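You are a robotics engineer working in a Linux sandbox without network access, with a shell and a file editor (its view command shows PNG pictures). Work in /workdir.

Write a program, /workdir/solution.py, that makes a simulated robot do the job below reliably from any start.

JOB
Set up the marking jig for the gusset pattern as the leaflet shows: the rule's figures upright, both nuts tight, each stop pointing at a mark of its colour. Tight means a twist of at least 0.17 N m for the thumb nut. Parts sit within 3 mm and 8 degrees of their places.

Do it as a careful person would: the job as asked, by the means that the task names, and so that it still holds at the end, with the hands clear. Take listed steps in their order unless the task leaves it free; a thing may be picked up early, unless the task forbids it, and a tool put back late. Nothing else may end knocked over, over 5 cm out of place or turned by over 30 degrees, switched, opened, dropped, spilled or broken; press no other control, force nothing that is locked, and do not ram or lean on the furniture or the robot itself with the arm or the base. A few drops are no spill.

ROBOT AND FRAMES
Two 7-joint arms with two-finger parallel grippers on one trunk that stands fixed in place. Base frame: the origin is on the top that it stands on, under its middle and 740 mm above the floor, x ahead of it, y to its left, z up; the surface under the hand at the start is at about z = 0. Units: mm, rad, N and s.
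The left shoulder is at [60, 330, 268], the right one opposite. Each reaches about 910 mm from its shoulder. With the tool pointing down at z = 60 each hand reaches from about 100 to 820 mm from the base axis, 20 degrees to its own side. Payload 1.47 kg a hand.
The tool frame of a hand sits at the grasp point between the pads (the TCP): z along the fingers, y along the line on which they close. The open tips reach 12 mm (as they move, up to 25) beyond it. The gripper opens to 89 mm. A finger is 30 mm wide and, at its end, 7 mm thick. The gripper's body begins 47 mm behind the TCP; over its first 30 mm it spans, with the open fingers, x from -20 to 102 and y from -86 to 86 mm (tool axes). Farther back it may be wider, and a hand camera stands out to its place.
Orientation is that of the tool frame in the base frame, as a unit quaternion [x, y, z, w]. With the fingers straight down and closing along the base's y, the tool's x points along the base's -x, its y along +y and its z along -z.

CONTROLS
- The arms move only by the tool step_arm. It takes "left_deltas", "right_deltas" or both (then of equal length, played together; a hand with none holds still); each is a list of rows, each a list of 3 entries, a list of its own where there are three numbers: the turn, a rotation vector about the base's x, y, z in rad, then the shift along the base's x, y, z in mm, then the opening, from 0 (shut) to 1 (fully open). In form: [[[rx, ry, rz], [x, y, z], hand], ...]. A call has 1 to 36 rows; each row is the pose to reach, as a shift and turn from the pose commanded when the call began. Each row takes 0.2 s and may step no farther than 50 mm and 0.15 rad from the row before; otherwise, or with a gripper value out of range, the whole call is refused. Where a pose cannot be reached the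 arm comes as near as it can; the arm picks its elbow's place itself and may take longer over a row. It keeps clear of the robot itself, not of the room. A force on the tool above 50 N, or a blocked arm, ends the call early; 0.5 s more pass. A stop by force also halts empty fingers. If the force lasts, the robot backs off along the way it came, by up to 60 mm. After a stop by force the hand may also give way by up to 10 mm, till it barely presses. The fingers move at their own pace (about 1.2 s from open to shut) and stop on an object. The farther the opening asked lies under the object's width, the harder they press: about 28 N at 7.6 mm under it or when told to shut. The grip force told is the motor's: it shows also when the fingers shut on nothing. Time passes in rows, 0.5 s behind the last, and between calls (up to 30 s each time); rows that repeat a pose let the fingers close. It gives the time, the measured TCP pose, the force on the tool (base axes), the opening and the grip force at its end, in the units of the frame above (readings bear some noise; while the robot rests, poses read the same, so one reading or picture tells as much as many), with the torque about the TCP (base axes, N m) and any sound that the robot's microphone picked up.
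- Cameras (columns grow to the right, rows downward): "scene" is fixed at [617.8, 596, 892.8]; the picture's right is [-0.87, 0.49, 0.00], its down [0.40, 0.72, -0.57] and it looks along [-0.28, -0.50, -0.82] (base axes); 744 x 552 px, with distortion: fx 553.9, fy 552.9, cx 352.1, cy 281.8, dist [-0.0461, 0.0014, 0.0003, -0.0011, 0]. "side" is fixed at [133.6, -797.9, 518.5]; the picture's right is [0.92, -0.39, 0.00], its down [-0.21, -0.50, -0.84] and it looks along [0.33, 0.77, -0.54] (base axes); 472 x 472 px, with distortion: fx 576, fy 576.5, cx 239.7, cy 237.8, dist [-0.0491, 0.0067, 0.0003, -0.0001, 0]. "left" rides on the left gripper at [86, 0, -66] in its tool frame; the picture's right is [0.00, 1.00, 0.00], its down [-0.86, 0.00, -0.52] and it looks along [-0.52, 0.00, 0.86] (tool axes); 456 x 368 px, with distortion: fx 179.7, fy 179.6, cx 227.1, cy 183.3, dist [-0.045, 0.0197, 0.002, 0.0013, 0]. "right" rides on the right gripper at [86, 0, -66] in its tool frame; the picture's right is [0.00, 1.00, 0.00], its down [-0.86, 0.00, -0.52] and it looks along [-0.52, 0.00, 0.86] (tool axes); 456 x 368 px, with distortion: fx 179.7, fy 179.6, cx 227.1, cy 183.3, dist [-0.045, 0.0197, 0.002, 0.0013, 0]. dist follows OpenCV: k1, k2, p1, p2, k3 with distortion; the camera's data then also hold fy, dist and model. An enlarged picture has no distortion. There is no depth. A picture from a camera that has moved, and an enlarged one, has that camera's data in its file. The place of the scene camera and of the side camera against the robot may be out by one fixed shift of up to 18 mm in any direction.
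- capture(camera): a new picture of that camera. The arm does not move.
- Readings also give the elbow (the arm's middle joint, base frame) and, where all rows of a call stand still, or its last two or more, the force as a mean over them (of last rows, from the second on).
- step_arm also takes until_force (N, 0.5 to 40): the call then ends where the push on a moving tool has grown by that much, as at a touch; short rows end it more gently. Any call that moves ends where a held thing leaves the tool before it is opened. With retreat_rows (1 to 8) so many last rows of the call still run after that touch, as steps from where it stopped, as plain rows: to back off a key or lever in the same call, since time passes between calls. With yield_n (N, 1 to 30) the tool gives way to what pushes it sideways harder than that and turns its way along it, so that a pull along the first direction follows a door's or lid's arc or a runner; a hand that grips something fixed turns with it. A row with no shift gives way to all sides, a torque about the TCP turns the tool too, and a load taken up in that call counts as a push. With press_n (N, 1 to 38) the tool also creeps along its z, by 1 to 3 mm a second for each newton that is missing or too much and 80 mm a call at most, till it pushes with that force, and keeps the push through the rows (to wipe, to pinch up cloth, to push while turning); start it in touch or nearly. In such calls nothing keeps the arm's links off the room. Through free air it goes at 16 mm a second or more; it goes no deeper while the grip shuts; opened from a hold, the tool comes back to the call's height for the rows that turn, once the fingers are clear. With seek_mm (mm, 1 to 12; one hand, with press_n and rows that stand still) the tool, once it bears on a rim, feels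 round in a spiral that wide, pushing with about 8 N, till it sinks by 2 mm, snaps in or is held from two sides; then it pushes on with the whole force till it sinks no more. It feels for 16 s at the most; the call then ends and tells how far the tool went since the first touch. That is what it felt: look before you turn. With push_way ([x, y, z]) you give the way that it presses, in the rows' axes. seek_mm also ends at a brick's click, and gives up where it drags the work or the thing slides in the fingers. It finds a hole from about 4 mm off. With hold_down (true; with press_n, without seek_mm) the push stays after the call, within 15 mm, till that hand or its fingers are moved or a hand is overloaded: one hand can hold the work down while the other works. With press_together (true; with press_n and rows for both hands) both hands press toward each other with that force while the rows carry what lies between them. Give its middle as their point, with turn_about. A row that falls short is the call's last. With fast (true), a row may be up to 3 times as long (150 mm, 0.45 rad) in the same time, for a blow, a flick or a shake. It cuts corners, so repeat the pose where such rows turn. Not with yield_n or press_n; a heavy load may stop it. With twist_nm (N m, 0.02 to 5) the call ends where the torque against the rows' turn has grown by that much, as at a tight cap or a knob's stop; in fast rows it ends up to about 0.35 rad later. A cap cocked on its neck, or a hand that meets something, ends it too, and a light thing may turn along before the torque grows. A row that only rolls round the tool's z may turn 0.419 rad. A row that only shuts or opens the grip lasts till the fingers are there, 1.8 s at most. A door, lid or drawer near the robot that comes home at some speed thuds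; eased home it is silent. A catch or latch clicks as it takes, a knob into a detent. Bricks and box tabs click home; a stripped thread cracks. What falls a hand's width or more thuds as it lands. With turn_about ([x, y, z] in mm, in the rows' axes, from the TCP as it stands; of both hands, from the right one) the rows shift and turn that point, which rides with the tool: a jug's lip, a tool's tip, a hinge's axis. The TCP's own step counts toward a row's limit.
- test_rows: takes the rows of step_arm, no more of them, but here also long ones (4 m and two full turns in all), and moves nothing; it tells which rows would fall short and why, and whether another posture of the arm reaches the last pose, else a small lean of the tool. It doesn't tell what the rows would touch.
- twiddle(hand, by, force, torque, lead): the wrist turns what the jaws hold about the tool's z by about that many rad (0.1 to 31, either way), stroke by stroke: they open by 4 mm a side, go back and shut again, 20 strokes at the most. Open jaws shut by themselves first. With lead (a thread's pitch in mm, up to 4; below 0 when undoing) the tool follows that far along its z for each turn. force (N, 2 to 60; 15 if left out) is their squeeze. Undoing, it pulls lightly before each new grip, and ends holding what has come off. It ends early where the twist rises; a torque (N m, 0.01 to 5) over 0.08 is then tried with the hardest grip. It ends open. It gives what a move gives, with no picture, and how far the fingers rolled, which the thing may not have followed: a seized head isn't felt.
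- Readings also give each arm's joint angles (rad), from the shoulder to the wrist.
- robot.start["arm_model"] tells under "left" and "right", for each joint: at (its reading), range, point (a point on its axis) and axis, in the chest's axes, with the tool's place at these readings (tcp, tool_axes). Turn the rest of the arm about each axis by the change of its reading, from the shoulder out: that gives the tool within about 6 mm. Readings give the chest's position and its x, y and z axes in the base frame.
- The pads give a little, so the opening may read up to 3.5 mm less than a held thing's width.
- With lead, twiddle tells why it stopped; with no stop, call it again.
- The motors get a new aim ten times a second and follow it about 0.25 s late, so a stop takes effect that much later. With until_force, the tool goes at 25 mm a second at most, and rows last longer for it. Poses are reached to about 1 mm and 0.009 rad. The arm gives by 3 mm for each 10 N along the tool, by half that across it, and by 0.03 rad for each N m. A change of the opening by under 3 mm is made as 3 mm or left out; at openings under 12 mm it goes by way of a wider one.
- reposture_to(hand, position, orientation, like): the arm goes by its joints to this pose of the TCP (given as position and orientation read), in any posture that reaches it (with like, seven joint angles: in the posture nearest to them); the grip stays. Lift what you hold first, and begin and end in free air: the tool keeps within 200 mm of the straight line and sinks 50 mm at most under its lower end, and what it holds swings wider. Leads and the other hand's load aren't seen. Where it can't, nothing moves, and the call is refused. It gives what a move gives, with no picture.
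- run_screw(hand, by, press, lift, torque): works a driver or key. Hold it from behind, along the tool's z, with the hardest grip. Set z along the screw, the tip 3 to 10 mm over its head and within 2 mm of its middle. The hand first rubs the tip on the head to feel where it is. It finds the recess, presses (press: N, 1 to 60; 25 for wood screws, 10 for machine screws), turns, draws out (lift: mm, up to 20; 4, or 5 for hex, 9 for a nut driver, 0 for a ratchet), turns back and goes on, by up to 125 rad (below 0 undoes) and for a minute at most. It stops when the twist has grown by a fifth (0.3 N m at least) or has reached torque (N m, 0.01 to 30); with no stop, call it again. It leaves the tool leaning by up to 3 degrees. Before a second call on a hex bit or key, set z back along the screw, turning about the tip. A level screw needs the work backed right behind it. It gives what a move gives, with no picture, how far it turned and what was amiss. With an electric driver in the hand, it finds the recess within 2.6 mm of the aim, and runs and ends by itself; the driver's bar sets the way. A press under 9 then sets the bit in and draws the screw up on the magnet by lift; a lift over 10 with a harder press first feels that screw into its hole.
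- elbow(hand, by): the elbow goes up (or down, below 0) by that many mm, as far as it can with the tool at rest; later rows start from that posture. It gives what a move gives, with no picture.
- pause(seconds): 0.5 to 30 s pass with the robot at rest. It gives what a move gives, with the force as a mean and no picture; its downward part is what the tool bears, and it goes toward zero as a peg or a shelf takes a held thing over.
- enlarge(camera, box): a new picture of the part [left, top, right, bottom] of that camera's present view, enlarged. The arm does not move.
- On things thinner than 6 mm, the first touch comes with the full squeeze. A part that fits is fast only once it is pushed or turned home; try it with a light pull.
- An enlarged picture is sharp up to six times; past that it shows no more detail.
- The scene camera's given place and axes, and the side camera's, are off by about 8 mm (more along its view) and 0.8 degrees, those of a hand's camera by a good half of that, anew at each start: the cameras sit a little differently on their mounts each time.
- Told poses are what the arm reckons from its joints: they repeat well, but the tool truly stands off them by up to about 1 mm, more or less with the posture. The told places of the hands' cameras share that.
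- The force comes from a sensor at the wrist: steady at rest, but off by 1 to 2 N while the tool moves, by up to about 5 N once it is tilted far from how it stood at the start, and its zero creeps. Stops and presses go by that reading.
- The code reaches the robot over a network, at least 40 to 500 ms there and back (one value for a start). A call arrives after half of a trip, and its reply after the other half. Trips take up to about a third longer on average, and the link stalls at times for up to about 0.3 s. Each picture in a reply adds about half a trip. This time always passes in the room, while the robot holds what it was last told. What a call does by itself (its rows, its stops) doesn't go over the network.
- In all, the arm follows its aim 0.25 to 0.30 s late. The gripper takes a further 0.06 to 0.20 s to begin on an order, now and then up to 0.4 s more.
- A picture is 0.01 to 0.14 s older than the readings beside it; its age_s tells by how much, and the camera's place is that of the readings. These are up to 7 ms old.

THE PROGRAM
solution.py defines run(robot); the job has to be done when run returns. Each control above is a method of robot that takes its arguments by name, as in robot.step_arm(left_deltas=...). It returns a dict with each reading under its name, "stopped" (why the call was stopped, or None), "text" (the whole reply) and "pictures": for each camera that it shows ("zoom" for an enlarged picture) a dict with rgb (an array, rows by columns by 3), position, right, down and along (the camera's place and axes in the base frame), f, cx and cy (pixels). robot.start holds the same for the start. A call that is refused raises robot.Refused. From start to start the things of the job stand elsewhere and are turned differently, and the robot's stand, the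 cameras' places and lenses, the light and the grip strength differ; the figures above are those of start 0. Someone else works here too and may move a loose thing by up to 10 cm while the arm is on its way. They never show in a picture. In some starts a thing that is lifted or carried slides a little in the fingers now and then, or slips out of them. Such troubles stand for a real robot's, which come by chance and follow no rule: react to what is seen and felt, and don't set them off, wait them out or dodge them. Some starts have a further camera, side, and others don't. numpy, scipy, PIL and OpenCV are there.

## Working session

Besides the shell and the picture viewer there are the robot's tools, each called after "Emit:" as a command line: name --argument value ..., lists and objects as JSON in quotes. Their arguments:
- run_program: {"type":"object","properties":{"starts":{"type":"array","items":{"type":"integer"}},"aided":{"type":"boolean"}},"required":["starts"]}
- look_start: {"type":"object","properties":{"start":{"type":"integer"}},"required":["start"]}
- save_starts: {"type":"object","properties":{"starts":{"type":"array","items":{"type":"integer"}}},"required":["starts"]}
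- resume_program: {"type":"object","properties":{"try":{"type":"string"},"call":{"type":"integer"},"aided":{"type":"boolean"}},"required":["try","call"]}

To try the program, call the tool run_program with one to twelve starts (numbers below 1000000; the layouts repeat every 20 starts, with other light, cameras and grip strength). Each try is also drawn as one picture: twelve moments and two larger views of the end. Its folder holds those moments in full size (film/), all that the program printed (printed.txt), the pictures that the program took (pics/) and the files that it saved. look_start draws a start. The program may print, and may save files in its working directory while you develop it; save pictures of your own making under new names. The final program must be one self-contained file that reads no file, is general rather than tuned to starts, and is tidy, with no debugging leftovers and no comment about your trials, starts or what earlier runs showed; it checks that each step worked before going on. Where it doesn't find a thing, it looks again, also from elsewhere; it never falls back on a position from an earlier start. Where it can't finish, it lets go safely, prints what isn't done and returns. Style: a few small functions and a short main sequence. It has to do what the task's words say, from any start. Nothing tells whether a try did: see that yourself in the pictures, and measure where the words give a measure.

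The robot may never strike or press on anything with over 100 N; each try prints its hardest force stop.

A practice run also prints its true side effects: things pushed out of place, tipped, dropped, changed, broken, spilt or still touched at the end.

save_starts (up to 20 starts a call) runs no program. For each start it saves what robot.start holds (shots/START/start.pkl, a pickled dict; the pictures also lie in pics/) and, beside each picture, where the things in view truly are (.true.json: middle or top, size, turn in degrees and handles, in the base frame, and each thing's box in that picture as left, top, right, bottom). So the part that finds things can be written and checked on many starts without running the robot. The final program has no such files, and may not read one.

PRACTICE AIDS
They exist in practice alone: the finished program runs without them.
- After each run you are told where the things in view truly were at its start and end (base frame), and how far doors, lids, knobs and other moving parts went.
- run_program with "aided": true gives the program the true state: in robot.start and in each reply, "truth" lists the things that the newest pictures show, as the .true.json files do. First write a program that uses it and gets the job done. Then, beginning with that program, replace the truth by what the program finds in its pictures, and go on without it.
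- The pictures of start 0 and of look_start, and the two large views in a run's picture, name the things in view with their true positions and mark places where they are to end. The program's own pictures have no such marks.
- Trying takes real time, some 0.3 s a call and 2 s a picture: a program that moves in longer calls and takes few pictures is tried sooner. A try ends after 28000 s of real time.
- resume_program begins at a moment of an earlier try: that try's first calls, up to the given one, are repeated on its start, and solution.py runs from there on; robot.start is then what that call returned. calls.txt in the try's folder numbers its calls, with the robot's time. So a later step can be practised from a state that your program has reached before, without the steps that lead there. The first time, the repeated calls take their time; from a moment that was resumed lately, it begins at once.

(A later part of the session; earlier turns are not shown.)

```bash
cd /workdir; ls -la . src; wc -l src/*.py
```

```text
.:
total 56
drwxr-xr-x  7 agent agent 4096 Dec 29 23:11 .
drwxr-xr-x 22 root  root  4096 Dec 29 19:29 ..
-rw-r--r--  1 agent agent    0 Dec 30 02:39 dev.txt
-rw-r--r--  1 agent agent  602 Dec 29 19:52 dev_tail.py
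-rw-r--r--  1 agent agent 2042 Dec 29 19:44 devlib.py
-rw-r--r--  1 agent agent  636 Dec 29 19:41 mont.py
drwxr-xr-x  2 agent agent 4096 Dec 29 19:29 pics
drwxr-xr-x 66 agent agent 4096 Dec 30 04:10 runs
drwxr-xr-x 22 agent agent 4096 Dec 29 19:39 shots
-rw-r--r--  1 agent agent  682 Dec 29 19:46 show.py
-rw-r--r--  1 agent agent 2629 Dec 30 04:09 solution.py
drwxr-xr-x  2 agent agent 4096 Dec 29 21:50 src
drwxr-xr-x  3 agent agent 4096 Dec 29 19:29 start0

src:
total 120
drwxr-xr-x 2 agent agent  4096 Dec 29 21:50 .
drwxr-xr-x 7 agent agent  4096 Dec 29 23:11 ..
-rw-r--r-- 1 agent agent  7400 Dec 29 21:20 a_geom.py
-rw-r--r-- 1 agent agent  8682 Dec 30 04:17 b_shapes.py
-rw-r--r-- 1 agent agent  3849 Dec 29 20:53 c_view.py
-rw-r--r-- 1 agent agent  6383 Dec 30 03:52 d_fit.py
-rw-r--r-- 1 agent agent 12822 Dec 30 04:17 d_search.py
-rw-r--r-- 1 agent agent  9665 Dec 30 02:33 e_arm.py
-rw-r--r-- 1 agent agent 13973 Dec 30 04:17 f_bench.py
-rw-r--r-- 1 agent agent 10157 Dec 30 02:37 g_plan.py
-rw-r--r-- 1 agent agent 14231 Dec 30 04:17 h_work.py
-rw-r--r-- 1 agent agent  6266 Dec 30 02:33 z_dev.py
  205 src/a_geom.py
  159 src/b_shapes.py
   87 src/c_view.py
  114 src/d_fit.py
  238 src/d_search.py
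  215 src/e_arm.py
  296 src/f_bench.py
  200 src/g_plan.py
  323 src/h_work.py
   83 src/z_dev.py
 1920 total
```

```bash
cd /workdir; cat src/*.py > solution.py; python -c "import ast;ast.parse(open('solution.py').read())"; cat src/h_work.py src/z_dev.py
```

```text
# ---------------------------------------------------------------- moving a part

RISE, HOVER = 45, 25
STUD_THREAD = 6


def offset(kind, T, goal, height_share=0.6):
    """How far the farthest corner of a part lies from where it would be at the goal; height counts less."""
    corners = kind.shape.corners * (Z if kind.likeness > 2 else 1)
    misses = [apply(T, corners) - apply(goal @ turn, corners) for turn in kind.turns[:2]]
    return norm(np.array(misses) * (1, 1, height_share), axis=2).max(1).min()


def scaled(kind, spread):
    """The spread of a small part's pose as it is for this kind: the longer it is, the less it can be turned."""
    return np.array(spread) * np.repeat((1, min(1, 50 / kind.shape.radius)), 3)


def look_at(bench, arm, part, spread, views=()):
    """Take one more picture of a part that lies about where it is expected, and correct its pose."""
    views = [*views, arm.zoom(part.centre, 1.15 * part.shape.radius + 8)]
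    merit, T = refit(part.kind, part.pose, views, bench.beside(part), scaled(part.kind, spread))
    if merit < 0.55 or better_twin(part.kind, T, views, bench.beside(part), 5) is not None:
        bench.forget(part)
        raise Trouble(f"the {part.kind.name} does not lie as expected")
    part.pose = T
    return views


def reach_for(bench, arm, part, grasp_pose):
    """Bring the open fingers around the part, looking twice on the way."""
    expected, spread = part.pose, (2, 2, 1.5, 1, 1, 3)
    travel(bench, arm, lookout(part.pose @ grasp_pose))
    views = look_at(bench, arm, part, spread)
    if arm.feel(backed(part.pose @ grasp_pose, 35), 10) > 3:
        raise Trouble(f"something is in the way of the {part.kind.name}")
    look_at(bench, arm, part, spread, views)
    distance, angle = gap(part.pose, expected)
    if distance > 6 or angle > 8:
        raise Trouble(f"the {part.kind.name} has moved")
    if arm.feel(part.pose @ grasp_pose, 2.5, 4) > 3:
        raise Trouble(f"the fingers don't get around the {part.kind.name}")


def take(bench, leg):
    """Grip the part and lift it."""
    arm, part, grasp = leg.arm, leg.take.part, leg.grasp
    part.pose = leg.take.pose
    reach_for(bench, arm, part, grasp.pose)
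    arm.grip(grasp.width - part.kind.squeeze)
    if not arm.grips(grasp.width):
        raise Trouble(f"the fingers missed the {part.kind.name}")
    arm.part, arm.hold = part, inv(arm.pose) @ part.pose
    arm.hold[1, 3] = inv(grasp.pose)[1, 3]
    if arm.feel(lifted(arm.pose, RISE), 5, 12) > 5 or not arm.grips(grasp.width):
        raise Trouble(f"the {part.kind.name} did not come up")


def aim(bench, leg):
    """See how the part sits in the fingers and where the jig lies; returns the tool's pose with the part at its end."""
    arm, part, kind = leg.arm, leg.take.part, leg.take.part.kind
    part.pose = arm.pose @ arm.hold
    views = [arm.zoom(part.centre, 1.15 * part.shape.radius + 12)]
    merit, T = 0, arm.pose @ arm.hold
    for spread in ((2, 0.5, 2, 1, 2, 1), (8, 0.5, 6, 1.5, 14, 1.5)):
        if merit < 0.7:
            found = refit(kind, arm.pose @ arm.hold, views, bench.beside(part), scaled(kind, spread), arm.pose)
            merit, T = max((merit, T), found, key=first)
    if not arm.grips(leg.grasp.width) or (merit < 0.5 and leg.give.place is not None):
        raise Trouble(f"the {kind.name} has slipped")
    if merit >= 0.5:
        part.pose, arm.hold = T, inv(arm.pose) @ T
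    if leg.give.place is None:
        return leg.give.pose @ inv(arm.hold)
    if not kind.bite:
        views.append(arm.zoom(apply(bench.jig.pose, leg.give.place[:3, 3]), 130))
    follow_jig(bench, views)
    return bench.jig.pose @ leg.give.place @ inv(arm.hold)


def line_up(bench, leg, height):
    """Hold the part this high right over its end; returns the tool's pose with the part there."""
    arm, part = leg.arm, leg.take.part
    for look in range(4):
        goal = aim(bench, leg)
        if look and offset(part.kind, part.pose, lifted(goal @ arm.hold, height), 0.2) < 0.8:
            break
        if Space(bench.things(part)).clearance(leg.grasp.hand, lifted(goal, 1.3 * leg.give.slack), 1) < -1.5:
            raise Trouble(f"the {part.kind.name} has slid too far in the fingers")
        arm.feel(lifted(goal, height))
    return goal


def lower(arm, goal, slack):
    """Lower the hand to within the slack of the goal's height; after a touch, go on from where it has given way to."""
    for force in (4, 6, 9):
        if arm.feel(goal, 1.5, force) < slack:
            return True
        goal = lifted(arm.pose, goal[2, 3] - arm.pose[2, 3])
    return False


def true_up(arm, goal):
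    """Slide a part that stands free sideways till the hand is within a millimetre of the goal."""
    for _ in range(4):
        arm.settle()
        miss = (goal - arm.pose)[:3, 3] * (1, 1, 0)
        if norm(miss) < 0.9:
            break
        arm.play([shifted(arm.pose, 0.8 * miss)])


def deliver(bench, leg):
    """Carry the part over its end, line it up, and lower it till it or a finger touches."""
    arm, part, kind = leg.arm, leg.take.part, leg.take.part.kind
    entry, beyond = (0, 5) if leg.give.place is None else (kind.entry, 1.5)
    travel(bench, arm, lifted(leg.give.pose @ inv(arm.hold), kind.entry + HOVER))
    for _ in range(3):
        goal = line_up(bench, leg, max(entry, leg.give.slack) + 6)
        down = lower(arm, lifted(goal, -beyond), leg.give.slack + beyond + 3)
        if not down and entry and not kind.bite and arm.grips(leg.grasp.width):
            arm.seek()
            down = arm.pose[2, 3] < goal[2, 3] + 3
        if down:
            if leg.give.place is not None and not entry:
                true_up(arm, goal)
            part.pose = goal @ arm.hold
            return
        arm.feel(lifted(goal, entry + 12), 5, 12)
    raise Trouble(f"the {kind.name} does not go in")


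def let_go(arm, opening):
    arm.part = None
    arm.grip(opening)
    start = arm.pose
    arm.feel(backed(start, 35), 5, 10)
    arm.play(rows_between(arm.pose, lookout(start), 25))


def put_back(bench, leg):
    """After trouble: lower what the hand still holds where it came from, let go, and have the part looked for."""
    arm, part = leg.arm, leg.take.part
    if arm.part and arm.grips(leg.grasp.width):
        with contextlib.suppress(Trouble):
            if gap(arm.pose @ arm.hold, leg.take.pose)[0] > 15:
                travel(bench, arm, lifted(leg.take.pose @ inv(arm.hold), RISE))
        arm.feel(lifted(arm.pose, -arm.pose[2, 3]), 3, 4)
    if arm.part:
        part.pose = arm.pose @ arm.hold
        part.pose[2, 3] = min(part.pose[2, 3], 25)
    let_go(arm, leg.grasp.opening)
    bench.forget(part)


def move(bench, leg):
    """Do one leg and see where the part has come to lie. A stance that fails is kept in mind."""
    for step, stance in ((take, leg.take), (deliver, leg.give)):
        try:
            step(bench, leg)
        except Trouble:
            bench.setbacks.append((leg.arm, stance))
            put_back(bench, leg)
            raise
    let_go(leg.arm, leg.grasp.opening)
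    leg.take.part.moves += 1
    look_at(bench, leg.arm, leg.take.part, (1.5, 1.5, 1, 2, 2, 2))


def put_in_place(bench, kind, place):
    """Bring a part of this kind to its place, given in the jig's frame, and return it."""
    for _ in range(8):
        if bench.hints or not bench.loose(kind):
            search(bench)
        for part in bench.parts:
            if part.kind is kind and offset(kind, part.pose, bench.jig.pose @ place) < kind.leeway:
                part.place, bench.setbacks = place, []
                return part
        if not bench.loose(kind):
            raise Trouble(f"the {kind.name} was not found")
        leg = plan_move(bench, kind, place)
        try:
            move(bench, leg)
        except JigMoved:
            raise
        except Trouble as trouble:
            print(f"Trying again: {trouble}.")
    raise Trouble(f"the {kind.name} could not be fitted")


# ---------------------------------------------------------------- the nuts

def plan_strokes(bench, nut):
    """An arm, the grasp with which its strokes on the nut begin, and how far it is free to roll from there."""
    space = Space(bench.things(nut))
    grasps = np.array([pointing_down(0, 0, fingertip(24) - 2.5) @ turn for turn in NUT.turns])
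    arms = sorted(bench.arms, key=lambda arm: arm.distance_to(nut.centre) + 200 * arm.parked)
    for steps, arm in itertools.product((10, 6, 4, 2), arms):
        costs = [strain(arm, T, space) + 9 * (space.clearance(hand_shape(38), T, 3) < 3) for T in nut.pose @ grasps]
        for cost, k in sorted((np.roll(costs, -k)[:steps + 1].max(), k) for k in range(len(grasps))):
            if cost < 2.5:
                make_way(bench, arm)
                arm.asked, stroke = 36, nut.pose @ np.roll(grasps, -k, 0)[:steps + 1]
                if way_to(bench, arm, lookout(stroke[0]), stroke):
                    return arm, grasps[k], steps * 2 * np.pi / len(grasps)
    raise Trouble("no hand has room to turn the nut")


def screw_on(bench, x):
    """Set a nut on the stud at this x, screw it down until the twist rises, and give it one more hard stroke."""
    nut = put_in_place(bench, NUT, flat(x, 23, 23 + STUD_THREAD))
    nut.pose, seat = bench.jig.pose @ nut.place, lifted(nut.place, -STUD_THREAD)
    arm, grasp_pose, sweep = plan_strokes(bench, nut)
    travel(bench, arm, lookout(nut.pose @ grasp_pose))
    for distance in (35, 0):
        follow_jig(bench, [arm.zoom(nut.centre, 130)])
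        if arm.feel(backed(nut.pose @ grasp_pose, distance), 5, 4) > 2.5:
            let_go(arm, 36)
            bench.forget(nut)
            raise Trouble("the fingers don't get around the nut")
    start = arm.pose
    firm = any(arm.stroke(start, sweep, 0.2) for _ in range(int(2 * np.pi * (STUD_THREAD + 2) / sweep)))
    arm.stroke(start, min(sweep, 0.7), 0.28)
    let_go(arm, 36)
    follow_jig(bench, [arm.zoom(nut.centre, 130)])
    nut.pose = bench.jig.pose @ seat
    look_at(bench, arm, nut, (0.5, 0.5, 3, 1, 1, 1))
    if not firm or offset(NUT, nut.pose, bench.jig.pose @ seat, 1) > 4:
        bench.forget(nut)
        raise Trouble("a nut is not tight")
    nut.place = seat


# ---------------------------------------------------------------- the job

def read_marks(bench):
    """For each kind of stop, the slots (their x in the jig) that face the pattern's marks of its colour."""
    pattern = next(part for part in bench.parts if part.kind is PATTERN)
    arm = min(bench.arms, key=lambda arm: arm.distance_to(pattern.centre) + 200 * arm.parked)
    views = []
    for turn in (0, 90, -90, 45):
        look_from(bench, arm, pattern.centre, 260, turn)
        views += [arm.zoom(apply(pattern.pose, (x, 20, 2)), 85) for x in (-65, 65)]
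        T = fit(pattern.shape, pattern.pose, views, (2, 2, 0.5, 0.1, 0.1, 0.5), bench.beside(pattern))
        slots = {kind: SLOTS[marks_seen(kind.colours, apply(T, PATTERN.marks), views) > 0.45] for kind in STOPS}
        if all(len(slots[kind]) == kind.count for kind in STOPS):
            return slots
    raise Trouble("the pattern's marks could not be read")


def disturbed(bench):
    """Look over the jig from two sides; returns the parts that have left their places."""
    found = []
    for side in (-1, 1):
        parts = [part for part in bench.parts if part.place is not None and part.kind not in (RULE, PATTERN, NUT)
                 and side * (part.place[0, 3] - 1) > 0]
        middle = apply(bench.jig.pose, (90 * side, 0, 20))
        arm, shots = min(bench.arms, key=lambda arm: arm.distance_to(middle) + 200 * arm.parked), []
        for turn in (-70, 70):
            look_from(bench, arm, middle, 280, turn)
            shots.append([arm.zoom(middle, 150)] + [arm.zoom(part.centre, 1.15 * part.shape.radius + 15) for part in parts])
        wide_views, *close_views = map(list, zip(*shots))
        follow_jig(bench, wide_views)
        for part, views in zip(parts, close_views):
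            merit, T = refit(part.kind, part.pose, views, bench.beside(part), (1.5, 1.5, 1, 2, 2, 2))
            turned_round = better_twin(part.kind, T, views, bench.beside(part), 5) is not None
            if merit < 0.55 or turned_round or offset(part.kind, T, part.pose) > part.kind.leeway:
                found.append(part)
    return found


def recheck(bench):
    """See that all parts are still in their places, and put back those that aren't."""
    for _ in range(2):
        strays = disturbed(bench)
        for part in strays:
            bench.forget(part)
            persist(bench, put_in_place, part.kind, part.place)
        if not strays:
            break


def persist(bench, step, *arguments):
    """Do a step of the job; after trouble, take stock anew and try again."""
    for attempt in range(4):
        try:
            if attempt or not bench.trays:
                take_stock(bench, attempt)
            return step(bench, *arguments)
        except Trouble as trouble:
            if attempt == 3:
                raise
            print(f"Looking again: {trouble}.")


def assemble(bench):
    """The leaflet's steps, in its order."""
    persist(bench, put_in_place, RULE, flat(0, 23, 20))
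    for x in (-168, 168):
        persist(bench, screw_on, x)
    persist(bench, put_in_place, FENCE, flat(-165, -40, 20))
    persist(bench, put_in_place, PATTERN, flat(0, -23, 20))
    for kind, slots in persist(bench, read_marks).items():
        for x in slots:
            persist(bench, put_in_place, kind, flat(x, 52, 20))
    persist(bench, put_in_place, SQUARE, flat(38, -20.2, 22))
    for x in (-85, 108):
        persist(bench, put_in_place, WEIGHT, flat(x, -27, 22))
    persist(bench, put_in_place, PENCIL, flat(172, -45, 6))
    persist(bench, recheck)


def run(robot):
    bench = Bench(robot)
    try:
        assemble(bench)
        print("The jig is set up.")
    except Trouble as trouble:
        undone = [kind.name for kind in KINDS if bench.loose(kind) or kind in bench.missing()]
        print(f"Not done: {trouble}. Still to be fitted: {', '.join(undone) or 'nothing'}.")
    for arm in bench.arms:
        with contextlib.suppress(Trouble):
            park(bench, arm)


# ================================================================ DEV ONLY
import pickle as _pk, time as _tm, traceback as _tb
_F = open("dev.txt", "w", buffering=1); _LOG = []; _S = {"n": 0, "t": 0, "truth": [], "bench": None}
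def _say(*a): print(f"[{_S['n']:4d} {_S['t']:6.0f}]", *a, file=_F)
class _Spy:
    def __init__(s, r): s.r, s.start, s.Refused = r, r.start, r.Refused
    def __getattr__(s, name):
        def call(**k):
            _S["n"] += 1
            try: r = getattr(s.r, name)(**k)
            except s.r.Refused as e: _say("REFUSED", name, str(e)[:200]); raise
            _S["t"] = r.get("time_s", _S["t"])
            if r.get("truth"): _S["truth"] = r["truth"]
            side = k.get("hand") or ("left" if "left_deltas" in k else "right")
            if r.get("stopped") or r.get("sound") or r.get("sounds"):
                _say("   stop", name, side, str(r.get("stopped"))[:110], r.get(side + "_position"), r.get(side + "_contact_force"), r.get("sound") or r.get("sounds") or "")
            if name == "test_rows":
                for key in r:
                    if "fall short" in key: _say("   test", key[:5], len(k[side + "_deltas"]), str(r[key])[:130])
            return r
        return call
def _p(T): return f"{T[:3, 3].round(1)} yaw{np.degrees(yaw_of(T)):.1f} up{np.degrees(np.arccos(T[2, 2].clip(-1, 1))):.1f}"
def _tr(kind, T):
    c = apply(T, kind.shape.centre); w = kind.name.split()
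    ts = [t for t in _S["truth"] if all(x in t["name"] for x in w)]
    if not ts: return ""
    t = min(ts, key=lambda t: norm(c - t["centre"])); e = c - t["centre"]
    return f"| err {e.round(1)} tyaw {t['yaw']} ttilt {t.get('tilt')}" if norm(e) < 30 else "| no truth near"
def _vs(views): return [dict(id=v.id, f=v.f, centre=v.centre, tool=v.tool, mount=v.mount, opening=v.opening, grey=v.grey) for v in views]
def _os(others): return [(o.kind.name if o.kind else [k for k, v in globals().items() if v is o.shape][0], o.pose) for o in others]
def _wrap(name, after=None, before=None, owner=None):
    f = getattr(owner, name) if owner else globals()[name]
    def g(*a, **k):
        if before: before(*a, **k)
        t = _tm.process_time()
        try: r = f(*a, **k)
        except Trouble as e:
            if not getattr(e, "said", 0): e.said = 1; _say("TROUBLE in", name, e)
            raise
        if after: after(r, _tm.process_time() - t, *a, **k)
        return r
    setattr(owner, name, g) if owner else globals().__setitem__(name, g)
_wrap("picture", lambda v, dt, *a: setattr(v, "id", _S["n"]), owner=Arm)
_depth = [0]
def _refit(r, dt, kind, T, views, others, spread, axes=None):
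    if _depth[0]: return
    _LOG.append(("refit", _S["n"], kind.name, T, _vs(views), _os(others), spread, axes, r))
    _say(f"   see {kind.name} m{r[0]:.2f} d{(r[1][:3, 3] - T[:3, 3]).round(1)} a{gap(T, r[1])[1]:.1f} {_p(r[1])}", _tr(kind, r[1]))
_wrap("refit", _refit)
def _locate(r, dt, kind, place, views, others, hint=None):
    _depth[0] = 0; _LOG.append(("locate", _S["n"], kind.name, place, _vs(views), _os(others), hint, r))
    _say(f"   locate {kind.name} at {place.round()} m{r[0]:.2f} {_p(r[1])} {dt:.1f}s", _tr(kind, r[1]))
_wrap("locate", _locate, lambda *a: _depth.__setitem__(0, 1))
def _leg(leg, dt, *a):
    g = leg.grasp
    _say(f"LEG {leg.take.part.kind.name} {leg.arm.side} from {_p(leg.take.pose)} w{g.width:.1f}/{g.opening:.0f} gc{g.cost:.1f} lean{lean_of(leg.take.pose @ g.pose):.0f}>{lean_of(leg.give.pose @ g.pose):.0f} str {leg.take.strain(leg.arm):.1f} {leg.give.strain(leg.arm):.1f} tight {leg.take.tightness(g):.1f} {leg.give.tightness(g):.1f}", "SEAT" if leg.give.place is not None else "REST", _p(leg.give.pose), f"{dt:.1f}s")
_wrap("plan_move", _leg)
def _state(b): return [(o.kind.name if o.kind else None, o.pose, o.place) for o in b.things()]
_wrap("choose_leg", None, lambda b, *a: _LOG.append(("state", _S["n"], _state(b), b.top)))
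_wrap("feel", lambda r, dt, arm, goal, *a: r > 0.01 and _say(f"   feel short {r:.1f} at {arm.pose[:3, 3].round(1)} F{arm.reading('contact_force')}"), owner=Arm)
_wrap("play", lambda r, dt, arm, poses, **k: not r and not k and _say(f"   PLAY failed {arm.side} {np.round(gap(arm.pose, poses[-1]), 1)} q{arm.reading('joint angles').round(2)}"), owner=Arm)
_wrap("grip", lambda r, dt, arm, w: _say(f"   grip {w:.1f} -> {arm.opening} {arm.reading('gripper_force')}N F{arm.reading('contact_force')} at {arm.pose[:3, 3].round(1)} q{arm.reading('joint angles').round(1)}"), owner=Arm)
_wrap("raise_elbow", lambda r, dt, arm: _say(f"   elbow {arm.side} q{arm.reading('joint angles').round(1)} {arm.reading('elbow')}"), owner=Arm)
_wrap("stroke", lambda r, dt, arm, *a: _say(f"   stroke {a[1]:.1f} {r} {arm.pose[:3, 3].round(1)}"), owner=Arm)
_wrap("set_camera", lambda r, dt, b, arm, *a: _say("camera", arm.side, r, _p(b.jig.pose), (inv(MOUNT) @ arm.mount)[:3, 3].round(1)))
_wrap("seek", lambda r, dt, arm: _say(f"   SEEK {arm.pose[:3, 3].round(1)} F{arm.reading('contact_force')}"), owner=Arm)
_wrap("true_up", lambda r, dt, arm, goal: _say(f"   trued {(arm.pose - goal)[:3, 3].round(1)}"))
_wrap("resurvey", lambda r, dt, b, *a: _say("RESURVEY", _p(b.jig.pose), [_p(t.pose) for t in b.trays]))
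_wrap("move_jig", None, lambda b, T: _say(f"   jig d{(T[:3, 3] - b.jig.pose[:3, 3]).round(1)} a{gap(T, b.jig.pose)[1]:.2f}"), owner=Bench)
_wrap("search", lambda r, dt, b, *a: _say("searched; missing", [k.name for k in b.missing()], "leaflet", _p(b.leaflet.pose), "trays", [_p(t.pose) for t in b.trays]))
_wrap("put_in_place", lambda r, dt, b, kind, place: _say(f"PLACED {kind.name} off {offset(kind, r.pose, b.jig.pose @ place):.1f}"))
_wrap("read_marks", lambda r, dt, b: _say("marks", {k.name: (v / 25.4 + 6).round() for k, v in r.items()}))
_wrap("plan_strokes", lambda r, dt, *a: _say("STROKES", r[0].side, round(r[2], 2)))
_wrap("disturbed", lambda r, dt, b: _say("disturbed", [p.kind.name for p in r]))
for _n in ("take", "deliver", "move", "screw_on", "go", "look_from", "survey", "recheck", "take_stock"): _wrap(_n)
_run = run
def run(robot):
    _LOG.append(("start", {k: v for k, v in robot.start.items() if k not in ("truth",)}))
    try: _run(_Spy(robot))
    except Exception: _say(_tb.format_exc()); raise
    finally: _pk.dump(_LOG, open("log.pkl", "wb"))
```

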